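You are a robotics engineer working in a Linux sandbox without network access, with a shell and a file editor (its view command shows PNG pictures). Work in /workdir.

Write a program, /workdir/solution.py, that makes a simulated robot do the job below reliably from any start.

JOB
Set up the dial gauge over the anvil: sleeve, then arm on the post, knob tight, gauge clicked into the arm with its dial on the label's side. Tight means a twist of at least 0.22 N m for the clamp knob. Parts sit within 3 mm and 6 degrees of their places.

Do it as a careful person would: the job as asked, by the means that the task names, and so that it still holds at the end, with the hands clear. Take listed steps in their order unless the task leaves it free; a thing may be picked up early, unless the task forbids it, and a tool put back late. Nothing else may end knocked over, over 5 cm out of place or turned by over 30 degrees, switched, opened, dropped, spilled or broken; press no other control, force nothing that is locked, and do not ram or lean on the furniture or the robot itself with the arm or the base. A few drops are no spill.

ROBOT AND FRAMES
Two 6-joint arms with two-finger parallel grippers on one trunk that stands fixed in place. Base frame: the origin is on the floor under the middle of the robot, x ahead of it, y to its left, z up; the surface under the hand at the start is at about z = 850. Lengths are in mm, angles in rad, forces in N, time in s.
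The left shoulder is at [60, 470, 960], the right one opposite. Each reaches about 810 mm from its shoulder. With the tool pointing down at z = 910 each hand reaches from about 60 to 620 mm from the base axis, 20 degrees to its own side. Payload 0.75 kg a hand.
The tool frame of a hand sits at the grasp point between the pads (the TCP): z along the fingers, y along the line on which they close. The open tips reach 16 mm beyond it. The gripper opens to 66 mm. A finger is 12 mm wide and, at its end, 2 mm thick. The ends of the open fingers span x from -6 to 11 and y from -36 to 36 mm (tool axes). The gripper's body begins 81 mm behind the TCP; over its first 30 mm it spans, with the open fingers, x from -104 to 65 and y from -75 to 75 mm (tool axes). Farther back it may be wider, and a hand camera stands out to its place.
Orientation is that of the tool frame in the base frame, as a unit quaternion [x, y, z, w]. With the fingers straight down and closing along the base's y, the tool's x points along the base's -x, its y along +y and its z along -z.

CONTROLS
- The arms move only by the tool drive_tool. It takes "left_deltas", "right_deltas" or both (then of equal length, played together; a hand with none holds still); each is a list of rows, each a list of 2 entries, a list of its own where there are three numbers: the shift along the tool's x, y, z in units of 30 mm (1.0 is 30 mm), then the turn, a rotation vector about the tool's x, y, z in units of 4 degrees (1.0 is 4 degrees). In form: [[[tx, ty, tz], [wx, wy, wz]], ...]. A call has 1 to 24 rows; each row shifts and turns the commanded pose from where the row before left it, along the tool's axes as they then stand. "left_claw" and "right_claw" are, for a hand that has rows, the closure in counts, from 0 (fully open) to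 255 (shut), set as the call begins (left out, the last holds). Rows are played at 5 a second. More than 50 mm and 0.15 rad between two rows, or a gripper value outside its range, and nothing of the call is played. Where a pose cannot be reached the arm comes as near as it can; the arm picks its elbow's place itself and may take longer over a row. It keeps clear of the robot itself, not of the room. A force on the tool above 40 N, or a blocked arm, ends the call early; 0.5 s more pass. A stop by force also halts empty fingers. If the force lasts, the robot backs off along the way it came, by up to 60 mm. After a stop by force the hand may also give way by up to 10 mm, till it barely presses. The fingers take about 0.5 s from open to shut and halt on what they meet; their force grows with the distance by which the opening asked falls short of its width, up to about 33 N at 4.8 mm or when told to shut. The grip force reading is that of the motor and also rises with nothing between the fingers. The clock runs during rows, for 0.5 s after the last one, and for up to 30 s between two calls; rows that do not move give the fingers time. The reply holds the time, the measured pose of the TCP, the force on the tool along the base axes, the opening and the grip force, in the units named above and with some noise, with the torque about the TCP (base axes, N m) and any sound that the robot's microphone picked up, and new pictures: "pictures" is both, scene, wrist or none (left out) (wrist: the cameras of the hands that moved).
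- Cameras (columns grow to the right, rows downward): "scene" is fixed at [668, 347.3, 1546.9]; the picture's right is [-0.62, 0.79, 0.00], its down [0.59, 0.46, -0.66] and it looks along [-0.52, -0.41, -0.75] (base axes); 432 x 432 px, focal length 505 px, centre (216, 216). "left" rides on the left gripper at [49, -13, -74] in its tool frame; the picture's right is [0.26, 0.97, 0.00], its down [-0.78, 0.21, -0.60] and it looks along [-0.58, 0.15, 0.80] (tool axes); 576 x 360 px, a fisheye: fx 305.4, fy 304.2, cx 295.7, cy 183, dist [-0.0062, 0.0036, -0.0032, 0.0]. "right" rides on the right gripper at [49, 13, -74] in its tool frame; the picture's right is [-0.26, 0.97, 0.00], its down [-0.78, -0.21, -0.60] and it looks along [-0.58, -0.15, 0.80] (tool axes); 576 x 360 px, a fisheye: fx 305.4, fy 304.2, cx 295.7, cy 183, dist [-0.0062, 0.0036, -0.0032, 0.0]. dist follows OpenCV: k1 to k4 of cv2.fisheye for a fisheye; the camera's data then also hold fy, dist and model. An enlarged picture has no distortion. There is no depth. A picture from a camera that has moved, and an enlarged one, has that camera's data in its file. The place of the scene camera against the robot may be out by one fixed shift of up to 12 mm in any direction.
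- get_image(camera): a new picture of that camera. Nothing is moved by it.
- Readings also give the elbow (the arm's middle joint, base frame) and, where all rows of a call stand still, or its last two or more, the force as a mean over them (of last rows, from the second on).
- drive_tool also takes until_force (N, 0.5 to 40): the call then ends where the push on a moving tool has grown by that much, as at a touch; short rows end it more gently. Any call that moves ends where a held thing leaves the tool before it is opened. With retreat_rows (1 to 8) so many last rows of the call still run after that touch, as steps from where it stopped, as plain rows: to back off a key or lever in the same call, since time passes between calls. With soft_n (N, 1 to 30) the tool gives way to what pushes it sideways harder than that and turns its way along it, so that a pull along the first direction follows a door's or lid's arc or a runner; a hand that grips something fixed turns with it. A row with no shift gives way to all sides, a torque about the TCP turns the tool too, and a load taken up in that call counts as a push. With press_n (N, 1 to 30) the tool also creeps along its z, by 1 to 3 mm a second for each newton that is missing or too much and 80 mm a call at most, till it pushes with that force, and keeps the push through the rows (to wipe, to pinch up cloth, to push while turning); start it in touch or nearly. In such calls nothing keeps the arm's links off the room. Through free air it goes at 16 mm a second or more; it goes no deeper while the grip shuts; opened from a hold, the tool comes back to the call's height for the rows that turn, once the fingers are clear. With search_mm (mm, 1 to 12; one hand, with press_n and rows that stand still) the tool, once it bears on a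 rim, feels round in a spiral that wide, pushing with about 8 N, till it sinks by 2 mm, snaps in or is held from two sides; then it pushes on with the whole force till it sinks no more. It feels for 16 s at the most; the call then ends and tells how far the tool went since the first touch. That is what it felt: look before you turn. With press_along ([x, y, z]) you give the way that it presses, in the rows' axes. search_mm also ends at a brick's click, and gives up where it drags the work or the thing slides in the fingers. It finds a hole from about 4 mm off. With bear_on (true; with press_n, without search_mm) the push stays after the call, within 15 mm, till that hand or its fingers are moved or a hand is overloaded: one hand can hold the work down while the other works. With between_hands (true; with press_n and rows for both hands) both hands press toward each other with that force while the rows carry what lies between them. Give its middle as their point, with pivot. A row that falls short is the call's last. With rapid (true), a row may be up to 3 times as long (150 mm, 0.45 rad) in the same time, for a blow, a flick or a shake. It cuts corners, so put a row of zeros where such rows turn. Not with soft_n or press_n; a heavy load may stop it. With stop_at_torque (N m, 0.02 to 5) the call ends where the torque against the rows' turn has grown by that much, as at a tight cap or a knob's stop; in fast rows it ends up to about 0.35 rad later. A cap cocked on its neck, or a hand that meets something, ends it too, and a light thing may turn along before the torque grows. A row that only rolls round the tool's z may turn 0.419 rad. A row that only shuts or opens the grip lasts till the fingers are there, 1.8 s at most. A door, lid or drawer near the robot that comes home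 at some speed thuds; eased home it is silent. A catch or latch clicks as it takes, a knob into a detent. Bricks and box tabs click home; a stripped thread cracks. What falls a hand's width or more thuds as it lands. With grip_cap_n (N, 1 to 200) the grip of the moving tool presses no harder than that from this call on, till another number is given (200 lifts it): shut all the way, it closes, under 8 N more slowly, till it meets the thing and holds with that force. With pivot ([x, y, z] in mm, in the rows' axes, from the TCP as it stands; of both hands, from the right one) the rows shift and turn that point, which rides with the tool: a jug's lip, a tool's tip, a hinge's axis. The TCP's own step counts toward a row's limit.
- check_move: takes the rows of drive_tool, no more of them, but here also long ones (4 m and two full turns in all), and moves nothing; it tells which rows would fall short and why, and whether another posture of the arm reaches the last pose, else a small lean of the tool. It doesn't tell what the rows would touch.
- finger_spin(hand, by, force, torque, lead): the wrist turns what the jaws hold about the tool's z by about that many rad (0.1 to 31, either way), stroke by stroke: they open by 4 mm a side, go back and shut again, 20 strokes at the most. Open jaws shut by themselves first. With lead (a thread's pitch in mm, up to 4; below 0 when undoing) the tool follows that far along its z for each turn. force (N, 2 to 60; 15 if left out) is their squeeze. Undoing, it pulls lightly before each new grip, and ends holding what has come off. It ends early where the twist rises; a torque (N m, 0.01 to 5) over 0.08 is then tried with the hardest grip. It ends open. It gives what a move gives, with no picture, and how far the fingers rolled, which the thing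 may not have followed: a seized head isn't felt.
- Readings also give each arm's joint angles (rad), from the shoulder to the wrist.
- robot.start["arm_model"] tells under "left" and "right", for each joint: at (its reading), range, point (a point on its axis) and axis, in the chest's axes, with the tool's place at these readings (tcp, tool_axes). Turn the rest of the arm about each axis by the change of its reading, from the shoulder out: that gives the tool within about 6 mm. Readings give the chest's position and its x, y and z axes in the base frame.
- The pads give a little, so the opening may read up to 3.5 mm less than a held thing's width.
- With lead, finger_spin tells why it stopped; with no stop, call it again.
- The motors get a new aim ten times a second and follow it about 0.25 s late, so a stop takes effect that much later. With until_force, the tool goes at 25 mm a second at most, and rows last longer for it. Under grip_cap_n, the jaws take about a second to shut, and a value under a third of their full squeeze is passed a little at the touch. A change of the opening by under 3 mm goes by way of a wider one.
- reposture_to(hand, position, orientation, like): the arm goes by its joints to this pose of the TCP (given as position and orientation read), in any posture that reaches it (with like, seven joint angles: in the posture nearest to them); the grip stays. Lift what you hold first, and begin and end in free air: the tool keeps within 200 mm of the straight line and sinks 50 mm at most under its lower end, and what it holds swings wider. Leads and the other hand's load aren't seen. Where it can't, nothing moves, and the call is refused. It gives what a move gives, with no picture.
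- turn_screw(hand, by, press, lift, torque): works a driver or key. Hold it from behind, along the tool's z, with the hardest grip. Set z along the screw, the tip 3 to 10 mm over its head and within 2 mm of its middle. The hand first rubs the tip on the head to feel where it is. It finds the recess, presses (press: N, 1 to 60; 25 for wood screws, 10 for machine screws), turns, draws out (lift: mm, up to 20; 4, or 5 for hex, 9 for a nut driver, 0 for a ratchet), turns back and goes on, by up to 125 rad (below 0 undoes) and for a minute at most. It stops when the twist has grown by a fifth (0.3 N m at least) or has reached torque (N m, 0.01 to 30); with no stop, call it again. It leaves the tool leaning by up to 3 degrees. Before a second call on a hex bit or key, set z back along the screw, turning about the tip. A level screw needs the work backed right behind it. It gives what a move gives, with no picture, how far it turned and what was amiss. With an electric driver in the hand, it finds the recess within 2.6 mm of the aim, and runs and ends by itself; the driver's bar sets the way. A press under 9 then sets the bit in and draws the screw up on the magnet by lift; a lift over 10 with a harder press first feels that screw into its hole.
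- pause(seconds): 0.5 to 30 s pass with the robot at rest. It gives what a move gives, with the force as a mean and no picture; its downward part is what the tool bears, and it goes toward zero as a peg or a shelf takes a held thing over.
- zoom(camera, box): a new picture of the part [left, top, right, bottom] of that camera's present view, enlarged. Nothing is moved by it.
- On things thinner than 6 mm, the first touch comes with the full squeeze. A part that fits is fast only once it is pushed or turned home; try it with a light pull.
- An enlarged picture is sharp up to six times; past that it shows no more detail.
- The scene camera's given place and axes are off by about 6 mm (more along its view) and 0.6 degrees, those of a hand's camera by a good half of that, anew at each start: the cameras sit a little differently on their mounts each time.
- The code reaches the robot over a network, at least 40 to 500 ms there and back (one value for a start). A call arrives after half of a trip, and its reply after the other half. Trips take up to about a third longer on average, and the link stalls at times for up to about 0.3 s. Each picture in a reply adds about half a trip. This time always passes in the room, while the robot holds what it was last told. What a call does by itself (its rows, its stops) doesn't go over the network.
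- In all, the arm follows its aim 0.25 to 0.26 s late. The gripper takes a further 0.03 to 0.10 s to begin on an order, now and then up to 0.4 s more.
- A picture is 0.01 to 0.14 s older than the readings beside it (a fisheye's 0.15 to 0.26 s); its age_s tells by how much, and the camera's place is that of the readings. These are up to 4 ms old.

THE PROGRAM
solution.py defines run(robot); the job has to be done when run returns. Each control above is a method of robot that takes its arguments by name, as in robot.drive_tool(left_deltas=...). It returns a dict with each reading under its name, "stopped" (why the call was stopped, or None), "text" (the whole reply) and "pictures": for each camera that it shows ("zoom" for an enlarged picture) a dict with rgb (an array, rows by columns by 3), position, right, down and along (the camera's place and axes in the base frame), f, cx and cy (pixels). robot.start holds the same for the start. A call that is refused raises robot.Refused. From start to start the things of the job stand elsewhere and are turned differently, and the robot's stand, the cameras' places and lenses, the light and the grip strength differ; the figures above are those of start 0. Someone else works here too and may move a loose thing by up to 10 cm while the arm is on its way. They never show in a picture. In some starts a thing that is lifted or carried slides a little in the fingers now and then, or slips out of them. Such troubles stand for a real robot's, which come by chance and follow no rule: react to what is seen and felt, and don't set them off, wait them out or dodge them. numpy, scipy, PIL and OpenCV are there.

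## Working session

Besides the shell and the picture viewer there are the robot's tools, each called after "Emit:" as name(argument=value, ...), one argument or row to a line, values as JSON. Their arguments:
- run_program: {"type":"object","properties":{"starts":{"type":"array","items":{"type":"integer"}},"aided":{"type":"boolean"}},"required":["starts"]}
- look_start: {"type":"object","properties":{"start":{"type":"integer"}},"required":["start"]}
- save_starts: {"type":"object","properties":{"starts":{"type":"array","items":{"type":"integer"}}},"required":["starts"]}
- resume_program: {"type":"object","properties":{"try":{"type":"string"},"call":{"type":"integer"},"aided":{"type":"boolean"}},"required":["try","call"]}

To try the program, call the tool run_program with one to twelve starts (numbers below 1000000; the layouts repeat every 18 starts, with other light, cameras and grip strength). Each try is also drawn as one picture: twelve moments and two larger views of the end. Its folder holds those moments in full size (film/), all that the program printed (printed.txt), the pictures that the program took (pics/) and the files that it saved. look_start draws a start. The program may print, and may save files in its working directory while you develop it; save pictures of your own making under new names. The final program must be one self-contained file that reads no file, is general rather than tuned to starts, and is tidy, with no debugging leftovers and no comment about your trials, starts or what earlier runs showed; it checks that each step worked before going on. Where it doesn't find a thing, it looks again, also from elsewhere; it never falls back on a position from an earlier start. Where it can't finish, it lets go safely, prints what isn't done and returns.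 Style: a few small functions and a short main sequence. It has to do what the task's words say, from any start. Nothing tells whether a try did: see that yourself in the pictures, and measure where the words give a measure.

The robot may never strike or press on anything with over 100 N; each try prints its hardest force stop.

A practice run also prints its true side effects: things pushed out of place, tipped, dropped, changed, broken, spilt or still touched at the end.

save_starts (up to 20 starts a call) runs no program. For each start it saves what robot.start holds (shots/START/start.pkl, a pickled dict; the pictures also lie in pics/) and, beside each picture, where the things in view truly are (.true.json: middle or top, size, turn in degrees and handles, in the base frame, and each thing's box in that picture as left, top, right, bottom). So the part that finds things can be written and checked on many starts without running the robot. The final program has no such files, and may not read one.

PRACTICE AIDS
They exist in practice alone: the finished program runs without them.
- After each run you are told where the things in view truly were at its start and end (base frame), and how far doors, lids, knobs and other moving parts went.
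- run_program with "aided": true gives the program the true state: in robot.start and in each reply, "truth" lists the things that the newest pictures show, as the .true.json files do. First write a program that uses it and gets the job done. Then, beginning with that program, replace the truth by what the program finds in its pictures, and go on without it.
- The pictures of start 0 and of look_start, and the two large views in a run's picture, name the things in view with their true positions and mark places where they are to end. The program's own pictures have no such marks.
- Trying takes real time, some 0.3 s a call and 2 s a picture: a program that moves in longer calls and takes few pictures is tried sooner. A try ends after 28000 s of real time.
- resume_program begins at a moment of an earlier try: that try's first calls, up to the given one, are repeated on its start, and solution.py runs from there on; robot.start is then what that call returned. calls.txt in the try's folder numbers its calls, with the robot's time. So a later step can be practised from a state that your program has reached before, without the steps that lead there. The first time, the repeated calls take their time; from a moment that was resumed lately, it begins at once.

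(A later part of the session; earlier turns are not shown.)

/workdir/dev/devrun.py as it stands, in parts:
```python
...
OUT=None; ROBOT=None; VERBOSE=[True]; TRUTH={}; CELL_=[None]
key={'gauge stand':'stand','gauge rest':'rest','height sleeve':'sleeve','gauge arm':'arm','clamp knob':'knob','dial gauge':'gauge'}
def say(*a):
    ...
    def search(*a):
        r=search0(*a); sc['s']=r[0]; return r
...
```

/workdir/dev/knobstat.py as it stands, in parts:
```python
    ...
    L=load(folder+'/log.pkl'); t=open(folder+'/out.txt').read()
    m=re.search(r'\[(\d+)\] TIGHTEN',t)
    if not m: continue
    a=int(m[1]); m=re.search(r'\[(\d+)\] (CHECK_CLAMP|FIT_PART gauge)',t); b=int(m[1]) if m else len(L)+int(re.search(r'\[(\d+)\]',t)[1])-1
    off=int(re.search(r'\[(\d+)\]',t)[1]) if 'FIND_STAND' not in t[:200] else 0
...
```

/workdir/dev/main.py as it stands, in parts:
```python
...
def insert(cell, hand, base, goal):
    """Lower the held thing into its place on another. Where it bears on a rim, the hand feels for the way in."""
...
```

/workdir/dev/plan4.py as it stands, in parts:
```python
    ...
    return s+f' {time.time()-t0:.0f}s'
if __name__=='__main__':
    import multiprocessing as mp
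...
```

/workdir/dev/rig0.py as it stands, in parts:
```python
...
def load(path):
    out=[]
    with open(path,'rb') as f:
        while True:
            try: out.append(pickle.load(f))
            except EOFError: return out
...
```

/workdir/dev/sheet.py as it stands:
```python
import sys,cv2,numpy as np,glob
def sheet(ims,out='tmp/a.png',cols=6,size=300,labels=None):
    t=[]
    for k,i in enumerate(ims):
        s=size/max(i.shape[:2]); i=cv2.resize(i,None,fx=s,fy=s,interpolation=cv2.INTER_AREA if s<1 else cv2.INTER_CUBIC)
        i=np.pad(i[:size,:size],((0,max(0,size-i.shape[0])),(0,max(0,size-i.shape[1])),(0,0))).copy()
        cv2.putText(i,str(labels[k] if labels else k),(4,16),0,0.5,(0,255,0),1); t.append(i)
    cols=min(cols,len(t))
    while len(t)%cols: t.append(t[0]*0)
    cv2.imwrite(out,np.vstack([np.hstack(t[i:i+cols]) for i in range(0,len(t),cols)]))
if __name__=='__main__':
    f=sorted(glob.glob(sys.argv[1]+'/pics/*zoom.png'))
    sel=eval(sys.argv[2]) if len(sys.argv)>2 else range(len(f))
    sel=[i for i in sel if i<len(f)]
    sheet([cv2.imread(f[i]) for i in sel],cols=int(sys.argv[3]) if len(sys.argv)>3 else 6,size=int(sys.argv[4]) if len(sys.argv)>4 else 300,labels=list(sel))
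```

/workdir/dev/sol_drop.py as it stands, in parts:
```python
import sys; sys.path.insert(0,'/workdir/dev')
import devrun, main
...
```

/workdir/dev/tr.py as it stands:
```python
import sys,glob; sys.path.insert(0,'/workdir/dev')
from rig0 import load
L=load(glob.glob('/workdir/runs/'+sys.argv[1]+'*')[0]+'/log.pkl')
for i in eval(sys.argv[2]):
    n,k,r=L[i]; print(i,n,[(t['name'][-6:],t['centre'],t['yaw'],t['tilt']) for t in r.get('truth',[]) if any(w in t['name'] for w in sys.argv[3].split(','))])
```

View /workdir/tmp/a.png

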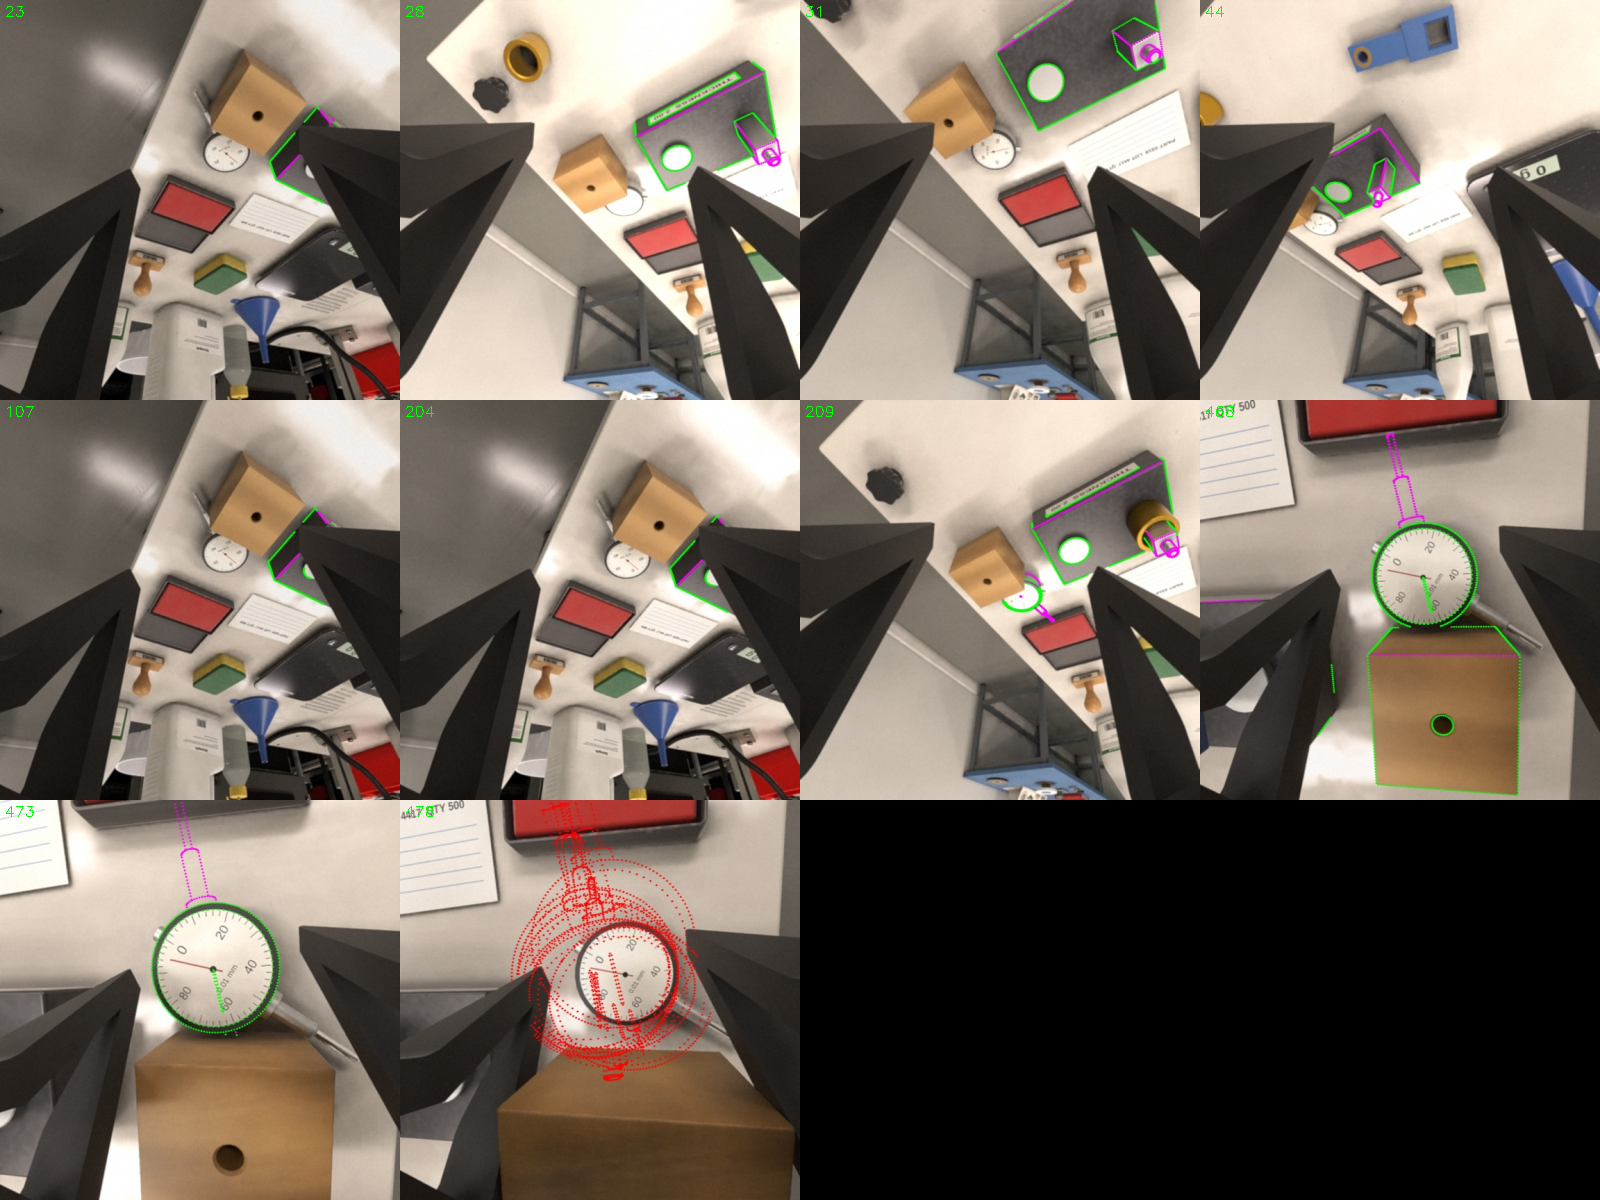

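```bash
cd /workdir && python3 - <<'E'
import sys,glob,cv2,numpy as np; sys.path.insert(0,'dev')
from rig0 import load
from sheet import sheet
L=load('runs/032_start59/log.pkl'); ims=[];lab=[]
for i in [127,130,135,141,155,163,168,173]:
    ims.append(L[i][2]['pictures']['zoom']['rgb'][...,::-1]); lab.append(i)
    ims.append(cv2.imread(f'runs/032_start59/ov/{i:03d}.jpg')); lab.append(i)
sheet(ims,out='tmp/a.png',cols=4,size=450,labels=lab)
E
python3 dev/tr.py 032_start59 '[127,130,141,155,163,168,173]' knob; grep -n "knob" runs/032_start55/out.txt | sed -n 1,60p | cut -c1-150 | grep -A25 FORCED
```

```text
127 zoom [('p knob', [403.0, 133.0, 865.0], -159.0, 68)]
130 zoom [('p knob', [403.0, 133.0, 865.0], -159.0, 68)]
141 zoom [('p knob', [403.0, 133.0, 920.0], -159.0, 68)]
155 zoom [('p knob', [259.0, -6.0, 867.0], 88.0, 90)]
163 zoom [('p knob', [259.0, -6.0, 867.0], 88.0, 90)]
168 zoom [('p knob', [259.0, -6.0, 867.0], 88.0, 90)]
173 zoom [('p knob', [259.0, -6.0, 867.0], 88.0, 90)]
161:[101] FORCED DROP knob
167:[106] TROUBLE fit_part the knob slipped out of the right hand
175:[112]   scan r knob 0.67 [ 330.7 -145.3  859.5] [ -96.5  -13.5 -138.4] hint [ 330.7 -145.3] 12s
176:[112] FIT_PART knob
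177:[112] NEXT_MOVE knob
178:[112]   knob right -26 open 49 at [ 330.7 -145.6  860.3] tool z [ 0.0  0.0 -1.0] -> None [ 285.0 -160.0  860.3] [ 0.0  0.0 -1.0] cpu 73
184:[116]   see r knob 0.64 165 [ 0.6 -1.3  3.1 -1.3 -0.6 -3.0] 
185:[116]   see r knob 0.68 164 [-1.4  2.9  3.3 -2.2 -1.2 -0.2] 
189:[120]   see r knob 0.65 158 [ 1.1 -1.3  0.7 -0.7 -0.3 -0.3] 
194:[125]   see r knob 0.78 117 [ 1.7 -0.8  0.6 -4.2 -1.7 -1.6] 
200:[130]   see r knob 0.81 117 [-0.0  0.0  0.0  0.1 -0.5 -0.2] 
208:[135] NEXT_MOVE knob
209:[135]   knob left -6 open 49 at [ 285.0 -160.0  860.3] tool z [-0.0 -0.7 -0.7] -> None [285.0 -80.0 851.5] [-0.2 -0.3 -1.0] cpu 89
217:[141]   see l knob 0.43 91 [-9.4  2.2 -3.0  0.2 -0.6 -4.1] 
218:[141]   see l knob 0.54 84 [-3.1  0.1 -1.7  1.0 -2.4 -0.8] 
223:[146]   see l knob 0.67 88 [-0.5  1.8  2.7  0.2 -1.1 -0.9] 
228:[151]   see l knob 0.93 64 [-2.3  0.0 -0.1 -0.2 -2.8  2.0] 
233:[155]   see l knob 0.94 65 [ 0.0 -0.0 -0.1  1.0  2.4  0.2] 
249:[168]   scan r knob 0.83 [291.8 -75.2 846.6] [0.4 1.1 8.4] hint [291.8 -75.2] 10s
250:[168] NEXT_MOVE knob
251:[168]   knob right -1 open 49 at [291.8 -75.2 850.0] tool z [ 0.0  0.0 -1.0] -> stand [ 458.0 -100.3  951.0] [-0.0 -0.0 -1.0] cpu 100
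256:[171]   see r knob 0.80 120 [-5.1 -2.8 -1.1  0.1 -0.8 -0.4] 
257:[171]   see r knob 0.80 120 [-1.2 -0.2 -0.9  0.2 -1.0  0.0] 
261:[175]   see r knob 0.78 116 [ 0.5 -0.3  0.7 -0.0 -0.1  0.0] 
266:[180]   see r knob 0.85 101 [0.2 0.3 0.3 0.3 0.3 0.2] 
271:[184]   see r knob 0.73 99 [ 0.1 -0.0  0.1 -0.0  0.3 -0.1] 
```

View /workdir/tmp/a.png

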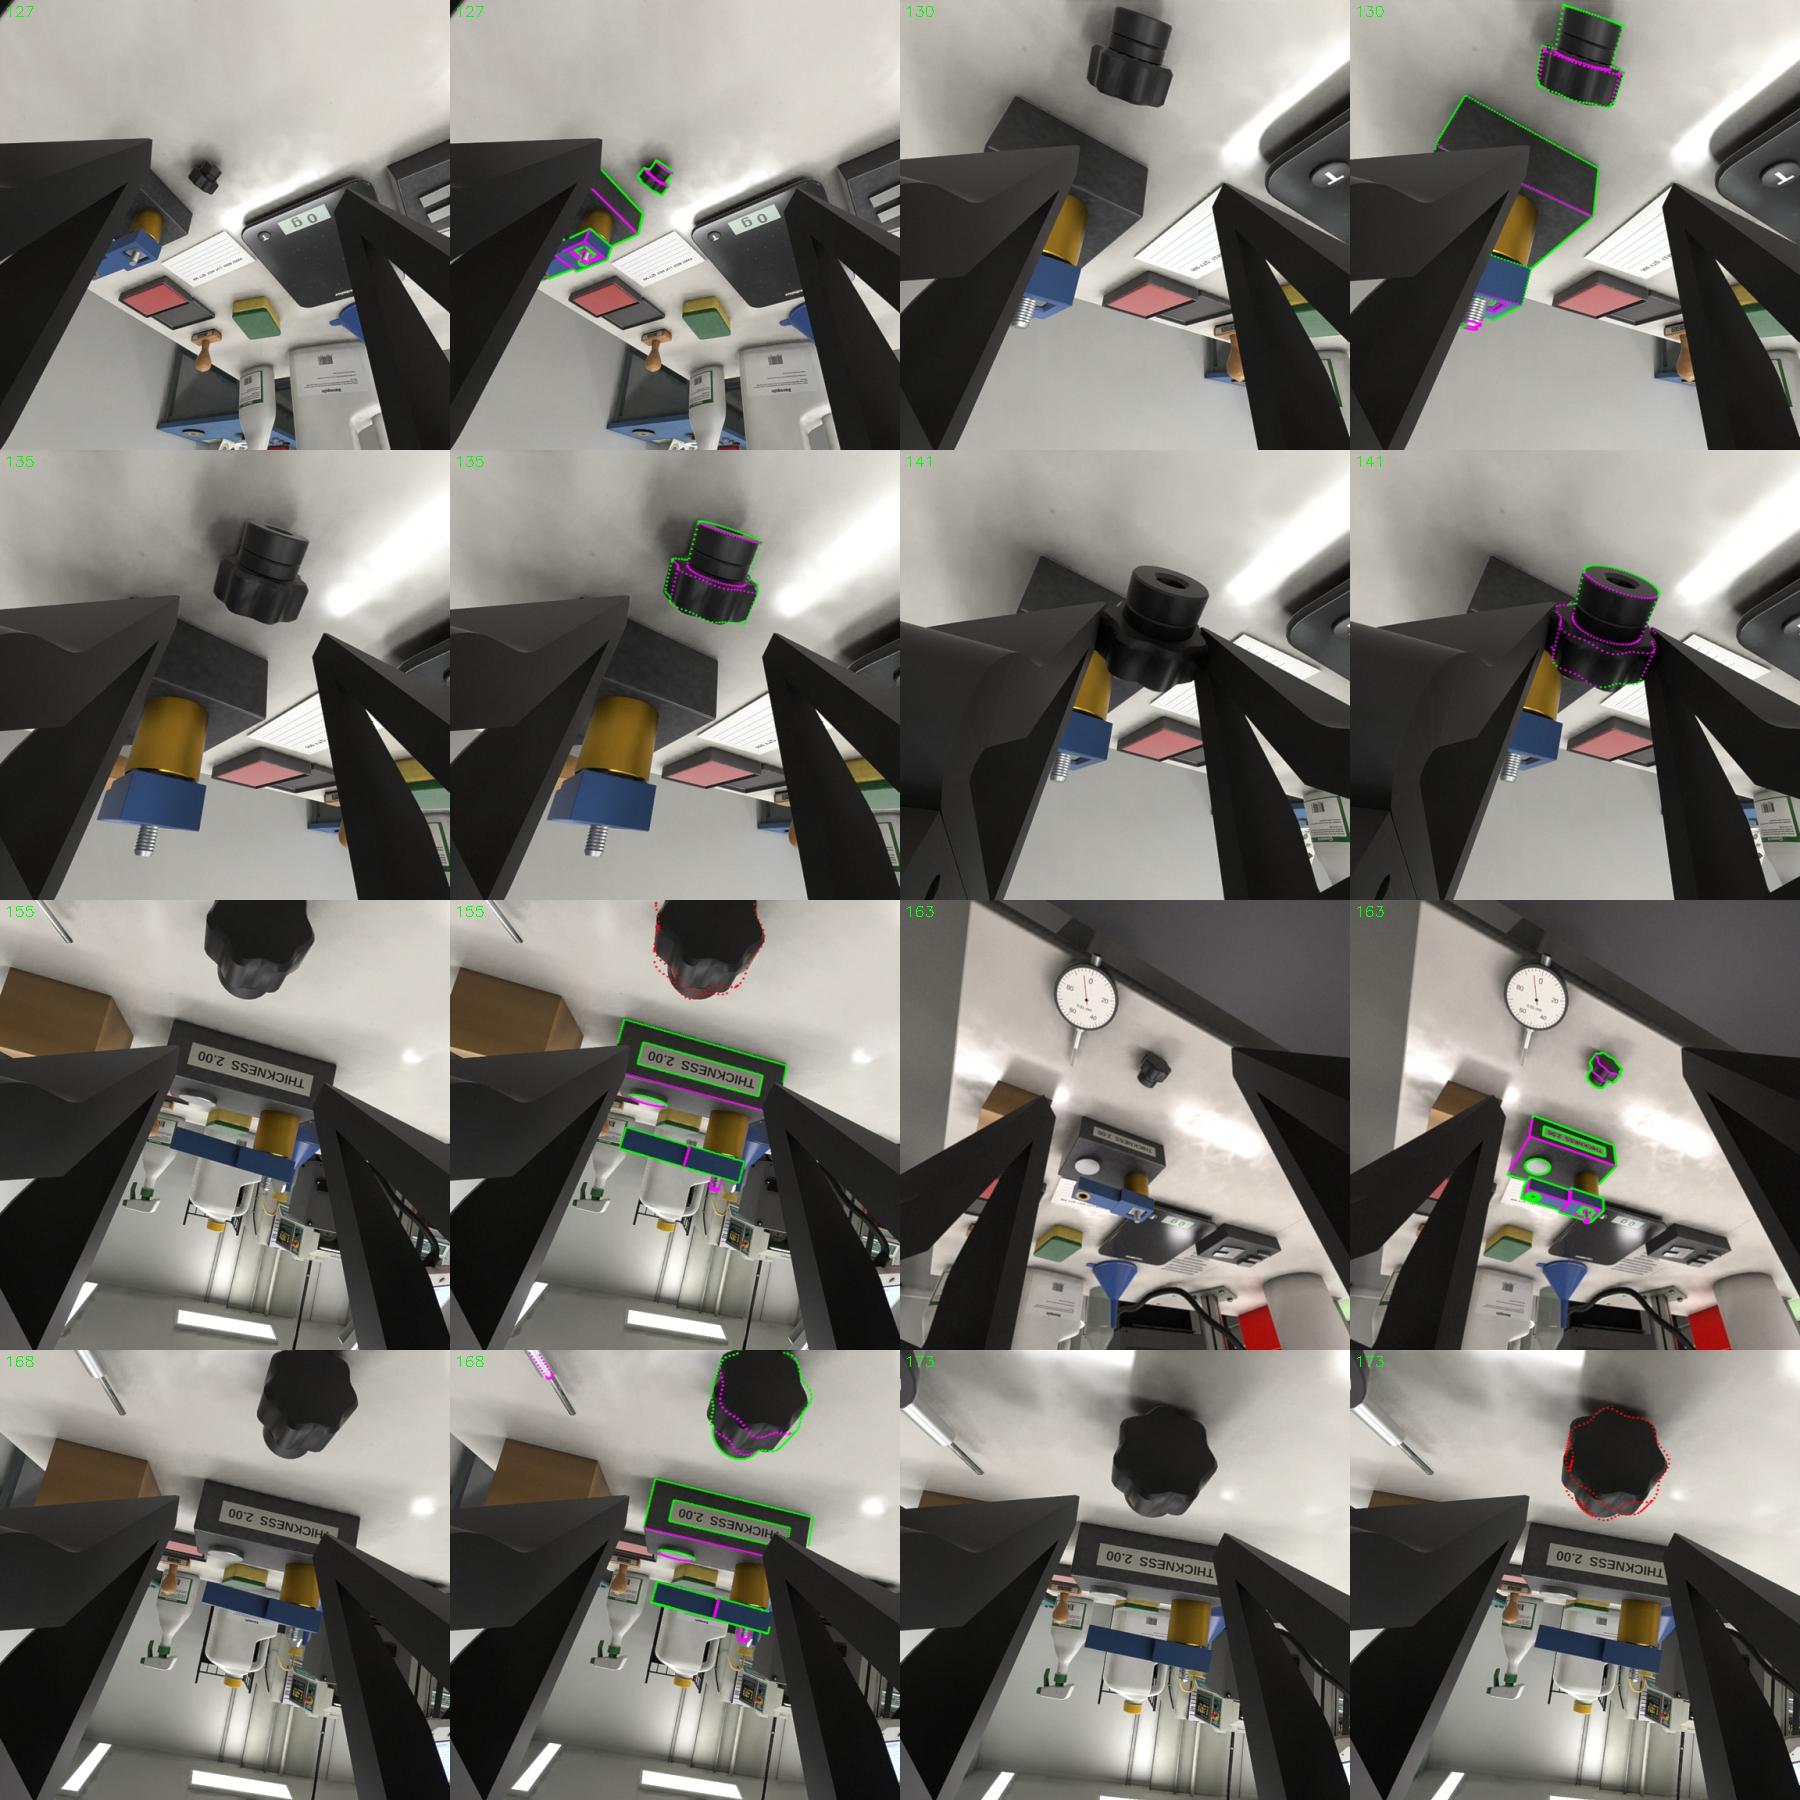

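```bash
cd /workdir && cat > dev/yaws.py <<'E'
"""arm yaw against the stand through a run, and the end places in the stand's frame: python3 dev/yaws.py RUN"""
import sys,glob,re,numpy as np; sys.path.insert(0,'/workdir/dev')
from rig0 import load
def one(d):
    L=load(d+'/log.pkl'); T={}; seq=[]; txt=open(d+'/out.txt').read()
    m=re.search(r'\[(\d+)\] TIGHTEN',txt); p=re.search(r'\[(\d+)\] PULL_TIGHT',txt); c=re.search(r'\[(\d+)\] CHECK_CLAMP',txt)
    if not(m and p and c): return d[-11:]+' -'
    a,b,c=int(m[1]),int(p[1]),int(c[1]); last=None
    for i,(n,k,r) in enumerate(L):
        tr={t['name']:t for t in (r or {}).get('truth') or []}; T.update(tr)
        if 'gauge arm' in tr and 'gauge stand' in tr and i>a-25:
            y=int(tr['gauge arm']['yaw']-tr['gauge stand']['yaw']); seq.append(('<' if i<a else 't' if i<b else 'P' if i<=c else '>')+str(y))
    s=[x for j,x in enumerate(seq) if j==0 or x!=seq[j-1]]
    S=T['gauge stand']; y=np.radians(S['yaw']+90); R=np.array([[np.cos(y),np.sin(y)],[-np.sin(y),np.cos(y)]])
    g=R@(np.array(T['dial gauge']['centre'][:2])-S['centre'][:2])-(0,-34)
    seen=re.findall(r'see . arm [\d.]+ \d+ \[.* (\S+)\]',txt[txt.index('CHECK_CLAMP'):])[:1]
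    return f"{d[-11:]} {' '.join(s)} | seen {seen} gauge off {g.round(1)} z {T['dial gauge']['centre'][2]} yaw {T['dial gauge']['yaw']-S['yaw']} stand {S['centre'][:2]} {S['yaw']}"
if __name__=='__main__':
    import multiprocessing as mp
    with mp.Pool(2) as p:
        for r in p.imap(one,sorted(sum((glob.glob(f'/workdir/runs/{x}*') for x in sys.argv[1:]),[]))): print(r)
E
python3 dev/yaws.py 031 032; ls start0 start0/pics shots/0/pics; cat shots/0/pics/*scene*.true.json | head -c 1500
```

```text
031_start36 <0 t0 t-1 P-1 P-2 P-3 >-3 | seen ['-2.1'] gauge off [-3.8  0.2] z 954.0 yaw -4.0 stand [402.0, 20.0] -87.0
031_start38 <0 t0 t-1 t0 t-1 t0 t-1 P-3 >-3 | seen ['-0.7'] gauge off [-4.2 -0.3] z 954.0 yaw -2.0 stand [402.0, -81.0] -93.0
031_start39 <0 t0 t-1 t-3 P-3 >-3 | seen ['-1.5'] gauge off [-3.4  0.2] z 954.0 yaw 0.0 stand [407.0, -29.0] -86.0
031_start43 <0 t0 t-2 P-2 >-2 | seen ['-1.9'] gauge off [-150.1  -79.8] z 860.0 yaw 82.0 stand [403.0, 17.0] -88.0
031_start44 <0 t0 t-1 t0 t-1 t0 t-1 t0 t-1 t0 t-1 t0 t-2 t-3 P-3 >-3 | seen ['-2.9'] gauge off [-4.  -0.8] z 954.0 yaw -4.0 stand [459.0, -26.0] -85.0
031_start45 -
031_start46 <0 t0 t1 t0 t1 t0 t2 t0 t2 t1 t0 t3 t2 t1 P1 P2 P1 >1 | seen ['0.4'] gauge off [1. 0.] z 953.0 yaw 0.0 stand [455.0, -35.0] -90.0
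031_start47 <0 t0 t-1 t0 t-1 P-2 >-2 | seen ['-0.5'] gauge off [-131.5  190.5] z 860.0 yaw 214.0 stand [405.0, -83.0] -92.0
031_start49 -
031_start50 -
031_start52 <0 t0 t-1 t0 P1 P0 P-1 P-2 >-2 >-1 >0 | seen ['-1.3'] gauge off [-0.8 -0. ] z 953.0 yaw -1.0 stand [404.0, -82.0] -92.0
031_start53 <0 t0 t1 t0 t1 t0 t1 t0 t1 t0 t-1 t-2 P-2 >-2 | seen ['-0.7'] gauge off [-2.6  0. ] z 953.0 yaw -1.0 stand [455.0, -84.0] -89.0
/032_start4 <0 t0 t-1 t0 t-2 P-3 >-3 | seen ['-2.0'] gauge off [-4.3  0.7] z 954.0 yaw -2.0 stand [404.0, -82.0] -93.0
032_start43 <0 t0 t1 t0 t-1 t0 P0 >0 >1 >2 | seen ['-0.1'] gauge off [ 2.4 -0. ] z 952.0 yaw 0.0 stand [403.0, 17.0] -89.0
032_start45 <0 t0 t-1 t0 P0 P-1 >-1 >0 | seen ['-0.9'] gauge off [ 0.2 -0.4] z 953.0 yaw -1.0 stand [456.0, 74.0] -82.0
032_start47 <0 t0 t-1 t0 t-1 t0 t-1 t0 t-1 P0 P-1 P-2 >-2 | seen ['-1.2'] gauge off [-2.6  0. ] z 953.0 yaw -1.0 stand [403.0, -76.0] -89.0
032_start49 <0 t0 t-1 t0 t-1 t0 t-1 t0 t1 t0 t1 t0 t1 t0 t2 t1 t0 t2 t3 t2 t1 P1 >1 | seen ['0.2'] gauge off [-0.4 -0.1] z 953.0 yaw 1.0 stand [450.0, -37.0] -86.0
032_start50 <0 t0 t-1 t0 t-1 t0 t-1 t0 t-3 P-3 >-3 | seen ['-0.8'] gauge off [-4.1  0.3] z 954.0 yaw 0.0 stand [405.0, -26.0] -83.0
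032_start54 <0 t0 t1 t0 t-1 t-2 P-2 P-3 >-3 | seen ['-2.5'] gauge off [-4.4  0.2] z 954.0 yaw -2.0 stand [401.0, 20.0] -86.0
032_start55 <0 t0 t-1 t-2 P-2 >-2 | seen ['-0.7'] gauge off [-3.  0.] z 953.0 yaw -1.0 stand [455.0, -135.0] -90.0
032_start59 -
032_start60 <0 t0 t-1 t0 t-2 P-2 >-2 | seen ['-0.9'] gauge off [  35.4 -114.6] z 860.0 yaw 58.0 stand [454.0, 116.0] -89.0
032_start66 <0 t0 t-2 P-2 >-2 >0 | seen ['-0.6'] gauge off [ 0.4 -0.7] z 953.0 yaw -1.0 stand [402.0, -20.0] -79.0
032_start69 <0 t0 t-1 t-3 P-3 >-3 | seen ['-1.8'] gauge off [-4.  0.] z 954.0 yaw 1.0 stand [455.0, 114.0] -90.0
shots/0/pics:
000_left.json
000_left.png
000_left.true.json
000_right.json
000_right.png
000_right.true.json
000_scene.json
000_scene.png
000_scene.true.json

start0:
pics

start0/pics:
000_left.json
000_left.png
000_right.json
000_right.png
000_scene.json
000_scene.png
{"time_s": 0.0, "things": [{"name": "height sleeve", "centre": [428.0, 208.0, 867.0], "size": [34.0, 34.0, 35.0], "yaw": 160.0, "tilt": 0, "foot_top_z": [850.0, 885.0], "box": [245, 373, 271, 407]}, {"name": "gauge arm", "centre": [261.0, -9.0, 859.0], "size": [99.0, 32.0, 18.0], "yaw": 92.0, "tilt": 0, "foot_top_z": [850.0, 868.0], "box": [183, 219, 237, 261]}, {"name": "clamp knob", "centre": [412.0, 142.0, 863.0], "size": [34.0, 34.0, 27.0], "yaw": -36.0, "tilt": 0, "foot_top_z": [850.0, 877.0], "box": [214, 340, 237, 366]}, {"name": "dial gauge", "centre": [317.0, -16.0, 865.0], "size": [56.0, 21.0, 111.0], "yaw": -33.0, "tilt": 79, "foot_top_z": [837.0, 893.0], "box": [164, 228, 198, 286]}, {"name": "gauge rest", "centre": [390.0, -120.0, 876.0], "size": [64.0, 64.0, 52.0], "yaw": -90.0, "tilt": 0, "foot_top_z": [850.0, 902.0], "box": [77, 220, 138, 281]}, {"name": "gauge stand", "centre": [405.0, 15.0, 902.0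], "size": [124.0, 84.0, 105.0], "yaw": -90.0, "tilt": 0, "foot_top_z": [850.0, 955.0], "box": [114, 258, 212, 350]}, {"name": "parts scale tare button", "centre": [514.0, 145.0, 869.0], "handles": [[514.0, 145.0, 871.0]], "moves": "slides", "axis": [0.0, 0.0, -1.0], "now": -0.0, "shut_open": [0.0, 2.0], "box": [174, 404, 188, 418]}, {"name": "gap gauge", "centre": [550.0, 348.0, 882.0], "size": [50.0, 44.0, 5.0], "yaw": -82.0, "tilt": 0, "foot_top_z": [880.0, 885.0]}, {"name": "granite surface plate", "centre": [550.0, 380.0, 865.0], "size": [150.0, 100.0, 30.0], "y
```

View /workdir/runs/032_start69/film.png

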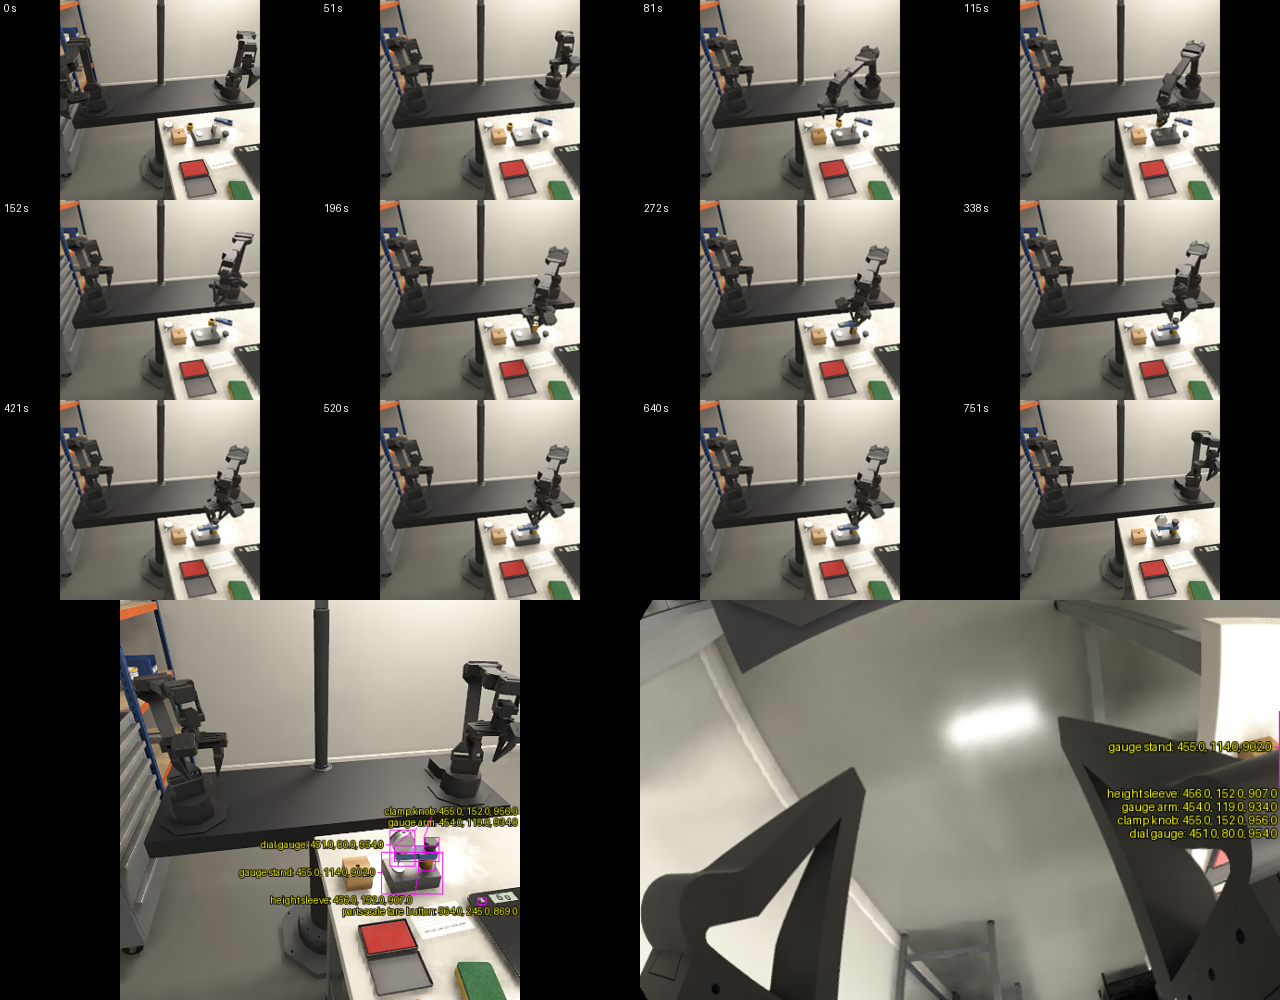

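```bash
cd /workdir; cat > tmp/k1.py <<'E'
import sys,glob,re,numpy as np; sys.path.insert(0,'/workdir/dev')
from rig0 import load
for d in sys.argv[1:]:
    d='/workdir/runs/'+d; L=load(d+'/log.pkl'); txt=open(d+'/out.txt').read(); p=int(re.search(r'\[(\d+)\] PULL_TIGHT',txt)[1]); prev=None; print(d[-11:],'pull at',p)
    for i,(n,k,r) in enumerate(L):
        if i<p-8 or not r: continue
        tr={t['name']:t for t in r.get('truth') or []}
        if all(x in tr for x in('gauge arm','gauge stand','clamp knob')):
            s=tr['gauge stand']['yaw']; cur=(tr['gauge arm']['yaw']-s,(tr['clamp knob']['yaw']-s)%360,(tr['height sleeve']['yaw']-s)%360 if 'height sleeve' in tr else None,s,tr['gauge arm']['tilt'])
            side='left' if 'left_deltas' in k else 'right'
            if cur!=prev or (i<p+6): print('  ',i,n[:5],{a:b for a,b in k.items() if a in('press_n','search_mm')},'arm,knob,sleeve,stand,tilt',cur,r.get(side+'_wrist_torque',[0]*3)[2],r.get(side+'_contact_force'))
            prev=cur
E
python3 tmp/k1.py 031_start52 032_start66 032_start43 031_start36 032_start47
```

```text
031_start52 pull at 465
   457 drive {} arm,knob,sleeve,stand,tilt (0.0, 249.0, 229.0, -91.0, 1) 0.1 [6.5, 6.4, 1.8]
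   458 drive {} arm,knob,sleeve,stand,tilt (0.0, 243.0, 229.0, -91.0, 1) 0.13 [8.5, 8.1, 5.1]
   459 drive {} arm,knob,sleeve,stand,tilt (0.0, 237.0, 229.0, -91.0, 1) 0.12 [5.3, 5.9, 3.4]
   460 drive {} arm,knob,sleeve,stand,tilt (0.0, 231.0, 229.0, -91.0, 0) 0.07 [6.0, 6.3, 3.3]
   461 drive {} arm,knob,sleeve,stand,tilt (0.0, 225.0, 229.0, -91.0, 0) 0.14 [8.2, 9.3, 4.1]
   462 drive {} arm,knob,sleeve,stand,tilt (0.0, 219.0, 229.0, -91.0, 0) 0.11 [8.1, 8.4, 3.9]
   463 drive {} arm,knob,sleeve,stand,tilt (0.0, 213.0, 229.0, -91.0, 0) 0.17 [8.3, 8.6, 3.2]
   464 drive {} arm,knob,sleeve,stand,tilt (0.0, 207.0, 229.0, -91.0, 0) 0.25 [3.2, 2.2, 0.0]
   465 drive {} arm,knob,sleeve,stand,tilt (1.0, 203.0, 230.0, -92.0, 1) 0.32 [-2.5, -5.1, -2.3]
   466 drive {} arm,knob,sleeve,stand,tilt (0.0, 200.0, 230.0, -92.0, 1) 0.35 [-1.0, -3.5, 8.8]
   467 drive {} arm,knob,sleeve,stand,tilt (0.0, 197.0, 230.0, -92.0, 1) 0.35 [-2.6, -6.7, 5.3]
   468 drive {} arm,knob,sleeve,stand,tilt (-1.0, 194.0, 230.0, -92.0, 0) 0.43 [-2.5, -4.3, 6.1]
   469 drive {} arm,knob,sleeve,stand,tilt (-2.0, 191.0, 230.0, -92.0, 0) 0.39 [-7.6, -11.3, 3.3]
   470 drive {} arm,knob,sleeve,stand,tilt (-2.0, 191.0, 230.0, -92.0, 0) 0.74 [-5.8, -11.0, 3.4]
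   539 drive {'press_n': 4} arm,knob,sleeve,stand,tilt (-1.0, 191.0, 230.0, -92.0, 1) 0.01 [-2.7, -1.3, 5.6]
   540 drive {'press_n': 8, 'search_mm': 3} arm,knob,sleeve,stand,tilt (0.0, 191.0, 230.0, -92.0, 1) 0.09 [-1.2, -0.7, 0.6]
   542 drive {} arm,knob,sleeve,stand,tilt (0.0, 191.0, 230.0, -92.0, 0) 0.07 [-0.5, -0.2, 0.1]
032_start66 pull at 454
   446 drive {} arm,knob,sleeve,stand,tilt (0.0, 355.0, 208.0, -79.0, 0) -0.09 [4.5, -6.1, -0.3]
   447 drive {} arm,knob,sleeve,stand,tilt (0.0, 349.0, 208.0, -79.0, 0) 0.14 [7.3, -12.2, 5.0]
   448 drive {} arm,knob,sleeve,stand,tilt (0.0, 343.0, 208.0, -79.0, 0) 0.12 [4.9, -7.7, 3.1]
   449 drive {} arm,knob,sleeve,stand,tilt (0.0, 337.0, 208.0, -79.0, 1) 0.16 [6.8, -10.7, 3.1]
   450 drive {} arm,knob,sleeve,stand,tilt (0.0, 331.0, 208.0, -79.0, 1) 0.14 [7.2, -11.9, 2.9]
   451 drive {} arm,knob,sleeve,stand,tilt (-2.0, 325.0, 208.0, -79.0, 0) 0.15 [5.9, -11.6, 3.1]
   452 drive {} arm,knob,sleeve,stand,tilt (-2.0, 319.0, 208.0, -79.0, 0) 0.14 [7.1, -12.5, 2.2]
   453 drive {} arm,knob,sleeve,stand,tilt (-2.0, 313.0, 208.0, -79.0, 0) 0.14 [6.8, -11.3, 2.6]
   454 drive {} arm,knob,sleeve,stand,tilt (-2.0, 308.0, 208.0, -79.0, 0) 0.65 [2.9, -6.6, 0.5]
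   455 drive {} arm,knob,sleeve,stand,tilt (-2.0, 308.0, 208.0, -79.0, 0) 0.1 [5.1, -8.5, 0.2]
   456 drive {} arm,knob,sleeve,stand,tilt (-2.0, 308.0, 208.0, -79.0, 0) 0.13 [-8.2, 9.4, -3.8]
   457 drive {} arm,knob,sleeve,stand,tilt (-2.0, 308.0, 208.0, -79.0, 0) 0.11 [-8.1, 8.8, -3.7]
   458 drive {} arm,knob,sleeve,stand,tilt (-2.0, 308.0, 208.0, -79.0, 0) -0.09 [6.7, -9.6, 2.6]
   459 drive {} arm,knob,sleeve,stand,tilt (-2.0, 308.0, 208.0, -79.0, 0) -0.08 [6.6, -8.2, 2.7]
   519 drive {'press_n': 4} arm,knob,sleeve,stand,tilt (0.0, 308.0, 209.0, -79.0, 0) 0.08 [-0.8, 0.9, 6.2]
032_start43 pull at 285
   277 drive {} arm,knob,sleeve,stand,tilt (0.0, 358.0, 223.0, -89.0, 0) 0.11 [3.2, -1.8, 0.0]
   278 drive {} arm,knob,sleeve,stand,tilt (0.0, 352.0, 223.0, -89.0, 0) 0.07 [6.1, -5.5, 1.4]
   279 drive {} arm,knob,sleeve,stand,tilt (0.0, 346.0, 223.0, -89.0, 1) 0.08 [-2.9, 4.7, -1.0]
   280 drive {} arm,knob,sleeve,stand,tilt (0.0, 341.0, 224.0, -89.0, 1) 0.06 [5.3, -5.3, 1.6]
   281 drive {} arm,knob,sleeve,stand,tilt (0.0, 335.0, 224.0, -89.0, 1) 0.11 [-0.1, 1.6, -0.8]
   282 drive {} arm,knob,sleeve,stand,tilt (0.0, 329.0, 224.0, -89.0, 1) 0.13 [-2.9, 4.6, -0.2]
   283 drive {} arm,knob,sleeve,stand,tilt (0.0, 323.0, 224.0, -89.0, 0) 0.1 [3.5, -2.3, -0.5]
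   284 drive {} arm,knob,sleeve,stand,tilt (0.0, 317.0, 224.0, -89.0, 0) 0.1 [-3.7, 5.4, -0.5]
   285 drive {} arm,knob,sleeve,stand,tilt (0.0, 311.0, 224.0, -89.0, 0) 0.3 [0.9, -1.5, 0.3]
   286 drive {} arm,knob,sleeve,stand,tilt (0.0, 308.0, 224.0, -89.0, 0) 0.29 [6.7, -7.9, 2.6]
   287 drive {} arm,knob,sleeve,stand,tilt (0.0, 305.0, 224.0, -89.0, 0) 0.34 [5.7, -5.7, 2.9]
   288 drive {} arm,knob,sleeve,stand,tilt (0.0, 302.0, 224.0, -89.0, 0) 0.4 [5.6, -6.6, 3.1]
   289 drive {} arm,knob,sleeve,stand,tilt (0.0, 299.0, 224.0, -89.0, 0) 0.42 [6.6, -7.1, 3.1]
   290 drive {} arm,knob,sleeve,stand,tilt (0.0, 296.0, 224.0, -89.0, 1) 0.4 [6.4, -7.0, 2.7]
   291 drive {} arm,knob,sleeve,stand,tilt (0.0, 295.0, 224.0, -89.0, 1) 0.57 [8.6, -10.2, 4.5]
   331 drive {'press_n': 4} arm,knob,sleeve,stand,tilt (1.0, 295.0, 224.0, -89.0, 1) -0.08 [1.0, 4.0, 3.3]
   332 drive {'press_n': 8, 'search_mm': 3} arm,knob,sleeve,stand,tilt (2.0, 295.0, 224.0, -89.0, 1) 0.14 [-1.5, -2.6, 1.0]
031_start36 pull at 313
   305 drive {} arm,knob,sleeve,stand,tilt (-1.0, 249.0, 253.0, -87.0, 1) 0.13 [2.0, -1.2, 8.0]
   306 drive {} arm,knob,sleeve,stand,tilt (-1.0, 243.0, 253.0, -87.0, 1) 0.14 [2.8, -2.3, 9.3]
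   307 drive {} arm,knob,sleeve,stand,tilt (-1.0, 237.0, 253.0, -87.0, 1) 0.14 [-2.8, 4.8, 5.0]
   308 drive {} arm,knob,sleeve,stand,tilt (-1.0, 231.0, 253.0, -87.0, 0) 0.13 [-1.8, 2.6, 5.4]
   309 drive {} arm,knob,sleeve,stand,tilt (-1.0, 225.0, 253.0, -87.0, 0) 0.11 [2.3, -0.3, 6.7]
   310 drive {} arm,knob,sleeve,stand,tilt (-1.0, 219.0, 253.0, -87.0, 0) 0.14 [-1.3, 2.0, 4.3]
   311 drive {} arm,knob,sleeve,stand,tilt (-1.0, 213.0, 253.0, -87.0, 0) 0.13 [4.3, -4.0, 9.9]
   312 drive {} arm,knob,sleeve,stand,tilt (-1.0, 207.0, 253.0, -87.0, 1) 0.21 [4.6, -3.6, 7.8]
   313 drive {} arm,knob,sleeve,stand,tilt (-1.0, 201.0, 253.0, -87.0, 1) 0.29 [6.9, -8.8, 11.1]
   314 drive {} arm,knob,sleeve,stand,tilt (-1.0, 198.0, 253.0, -87.0, 1) 0.32 [5.0, -6.2, 11.2]
   315 drive {} arm,knob,sleeve,stand,tilt (-1.0, 195.0, 253.0, -87.0, 1) 0.36 [-0.9, 1.8, 6.3]
   316 drive {} arm,knob,sleeve,stand,tilt (-2.0, 192.0, 253.0, -87.0, 0) 0.12 [3.5, -3.7, 9.2]
   317 drive {} arm,knob,sleeve,stand,tilt (-2.0, 189.0, 253.0, -87.0, 0) 0.16 [-2.7, 3.6, 4.6]
   318 drive {} arm,knob,sleeve,stand,tilt (-2.0, 186.0, 253.0, -87.0, 0) 0.22 [6.3, -7.7, 12.3]
   319 drive {} arm,knob,sleeve,stand,tilt (-2.0, 183.0, 253.0, -87.0, 0) 0.16 [2.7, -2.4, 7.7]
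   320 drive {} arm,knob,sleeve,stand,tilt (-2.0, 180.0, 253.0, -87.0, 0) 0.25 [3.9, -3.4, 9.4]
   321 drive {} arm,knob,sleeve,stand,tilt (-2.0, 177.0, 253.0, -87.0, 0) 0.25 [-0.5, 1.4, 6.6]
   329 drive {} arm,knob,sleeve,stand,tilt (-2.0, 172.0, 253.0, -87.0, 0) 0.35 [-0.1, 1.4, 7.7]
   330 drive {} arm,knob,sleeve,stand,tilt (-2.0, 169.0, 253.0, -87.0, 0) 0.38 [-0.8, 2.7, 9.4]
   331 drive {} arm,knob,sleeve,stand,tilt (-2.0, 166.0, 253.0, -87.0, 0) 0.38 [-0.1, 1.8, 7.6]
   332 drive {} arm,knob,sleeve,stand,tilt (-2.0, 163.0, 253.0, -87.0, 0) 0.16 [-1.2, 2.3, 8.3]
   333 drive {} arm,knob,sleeve,stand,tilt (-2.0, 160.0, 253.0, -87.0, 0) 0.14 [5.0, -4.7, 13.0]
   334 drive {} arm,knob,sleeve,stand,tilt (-2.0, 156.0, 253.0, -87.0, 0) 0.1 [4.1, -3.9, 14.6]
   335 drive {} arm,knob,sleeve,stand,tilt (-2.0, 153.0, 253.0, -87.0, 0) 0.15 [2.3, -1.2, 10.3]
   336 drive {} arm,knob,sleeve,stand,tilt (-3.0, 151.0, 253.0, -87.0, 0) 0.16 [-3.3, 5.9, 7.6]
   337 drive {} arm,knob,sleeve,stand,tilt (-3.0, 148.0, 253.0, -87.0, 0) 0.17 [5.2, -4.6, 14.0]
   338 drive {} arm,knob,sleeve,stand,tilt (-3.0, 147.0, 253.0, -87.0, 0) 0.01 [-2.0, 1.7, -1.3]
   344 drive {} arm,knob,sleeve,stand,tilt (-3.0, 149.0, 253.0, -87.0, 0) 0.02 [-3.7, 6.8, 1.1]
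   345 drive {} arm,knob,sleeve,stand,tilt (-3.0, 144.0, 253.0, -87.0, 0) 0.3 [4.7, -5.6, 11.1]
   346 drive {} arm,knob,sleeve,stand,tilt (-3.0, 143.0, 253.0, -87.0, 0) 0.48 [2.7, -2.9, 12.0]
   347 drive {} arm,knob,sleeve,stand,tilt (-3.0, 142.0, 253.0, -87.0, 0) 0.6 [3.8, -5.1, 12.6]
   425 drive {'press_n': 18} arm,knob,sleeve,stand,tilt (-3.0, 143.0, 253.0, -87.0, 0) -0.24 [-8.4, 1.7, 15.1]
032_start47 pull at 387
   379 drive {} arm,knob,sleeve,stand,tilt (0.0, 162.0, 241.0, -89.0, 1) 0.15 [9.2, 10.5, 4.1]
   380 drive {} arm,knob,sleeve,stand,tilt (-1.0, 156.0, 241.0, -89.0, 1) 0.12 [8.7, 10.2, 4.3]
   381 drive {} arm,knob,sleeve,stand,tilt (0.0, 150.0, 241.0, -89.0, 1) 0.16 [8.5, 9.7, 5.3]
   382 drive {} arm,knob,sleeve,stand,tilt (0.0, 144.0, 241.0, -89.0, 1) 0.12 [4.5, 3.7, 0.4]
   383 drive {} arm,knob,sleeve,stand,tilt (0.0, 138.0, 241.0, -89.0, 0) 0.09 [3.6, 3.1, 0.1]
   384 drive {} arm,knob,sleeve,stand,tilt (0.0, 132.0, 241.0, -89.0, 0) 0.14 [-6.7, -10.5, 2.3]
   385 drive {} arm,knob,sleeve,stand,tilt (-1.0, 126.0, 241.0, -89.0, 0) 0.11 [-1.7, -3.0, 4.6]
   386 drive {} arm,knob,sleeve,stand,tilt (-1.0, 120.0, 241.0, -89.0, 0) 0.25 [-7.1, -10.9, 1.8]
   387 drive {} arm,knob,sleeve,stand,tilt (0.0, 115.0, 241.0, -89.0, 1) 0.33 [-5.9, -10.6, 1.9]
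   388 drive {} arm,knob,sleeve,stand,tilt (0.0, 112.0, 241.0, -89.0, 1) 0.37 [-7.8, -12.1, 3.4]
   389 drive {} arm,knob,sleeve,stand,tilt (-1.0, 109.0, 241.0, -89.0, 1) 0.42 [-7.2, -11.5, 3.8]
   390 drive {} arm,knob,sleeve,stand,tilt (-1.0, 106.0, 241.0, -89.0, 1) 0.42 [-7.3, -12.4, 4.0]
   391 drive {} arm,knob,sleeve,stand,tilt (-2.0, 103.0, 241.0, -89.0, 0) 0.42 [-6.2, -10.6, 4.0]
   392 drive {} arm,knob,sleeve,stand,tilt (-2.0, 102.0, 241.0, -89.0, 0) 0.58 [-5.9, -10.9, 3.5]
   459 drive {'press_n': 4} arm,knob,sleeve,stand,tilt (-2.0, 103.0, 241.0, -89.0, 1) 0.02 [-0.4, 1.1, 5.7]
```

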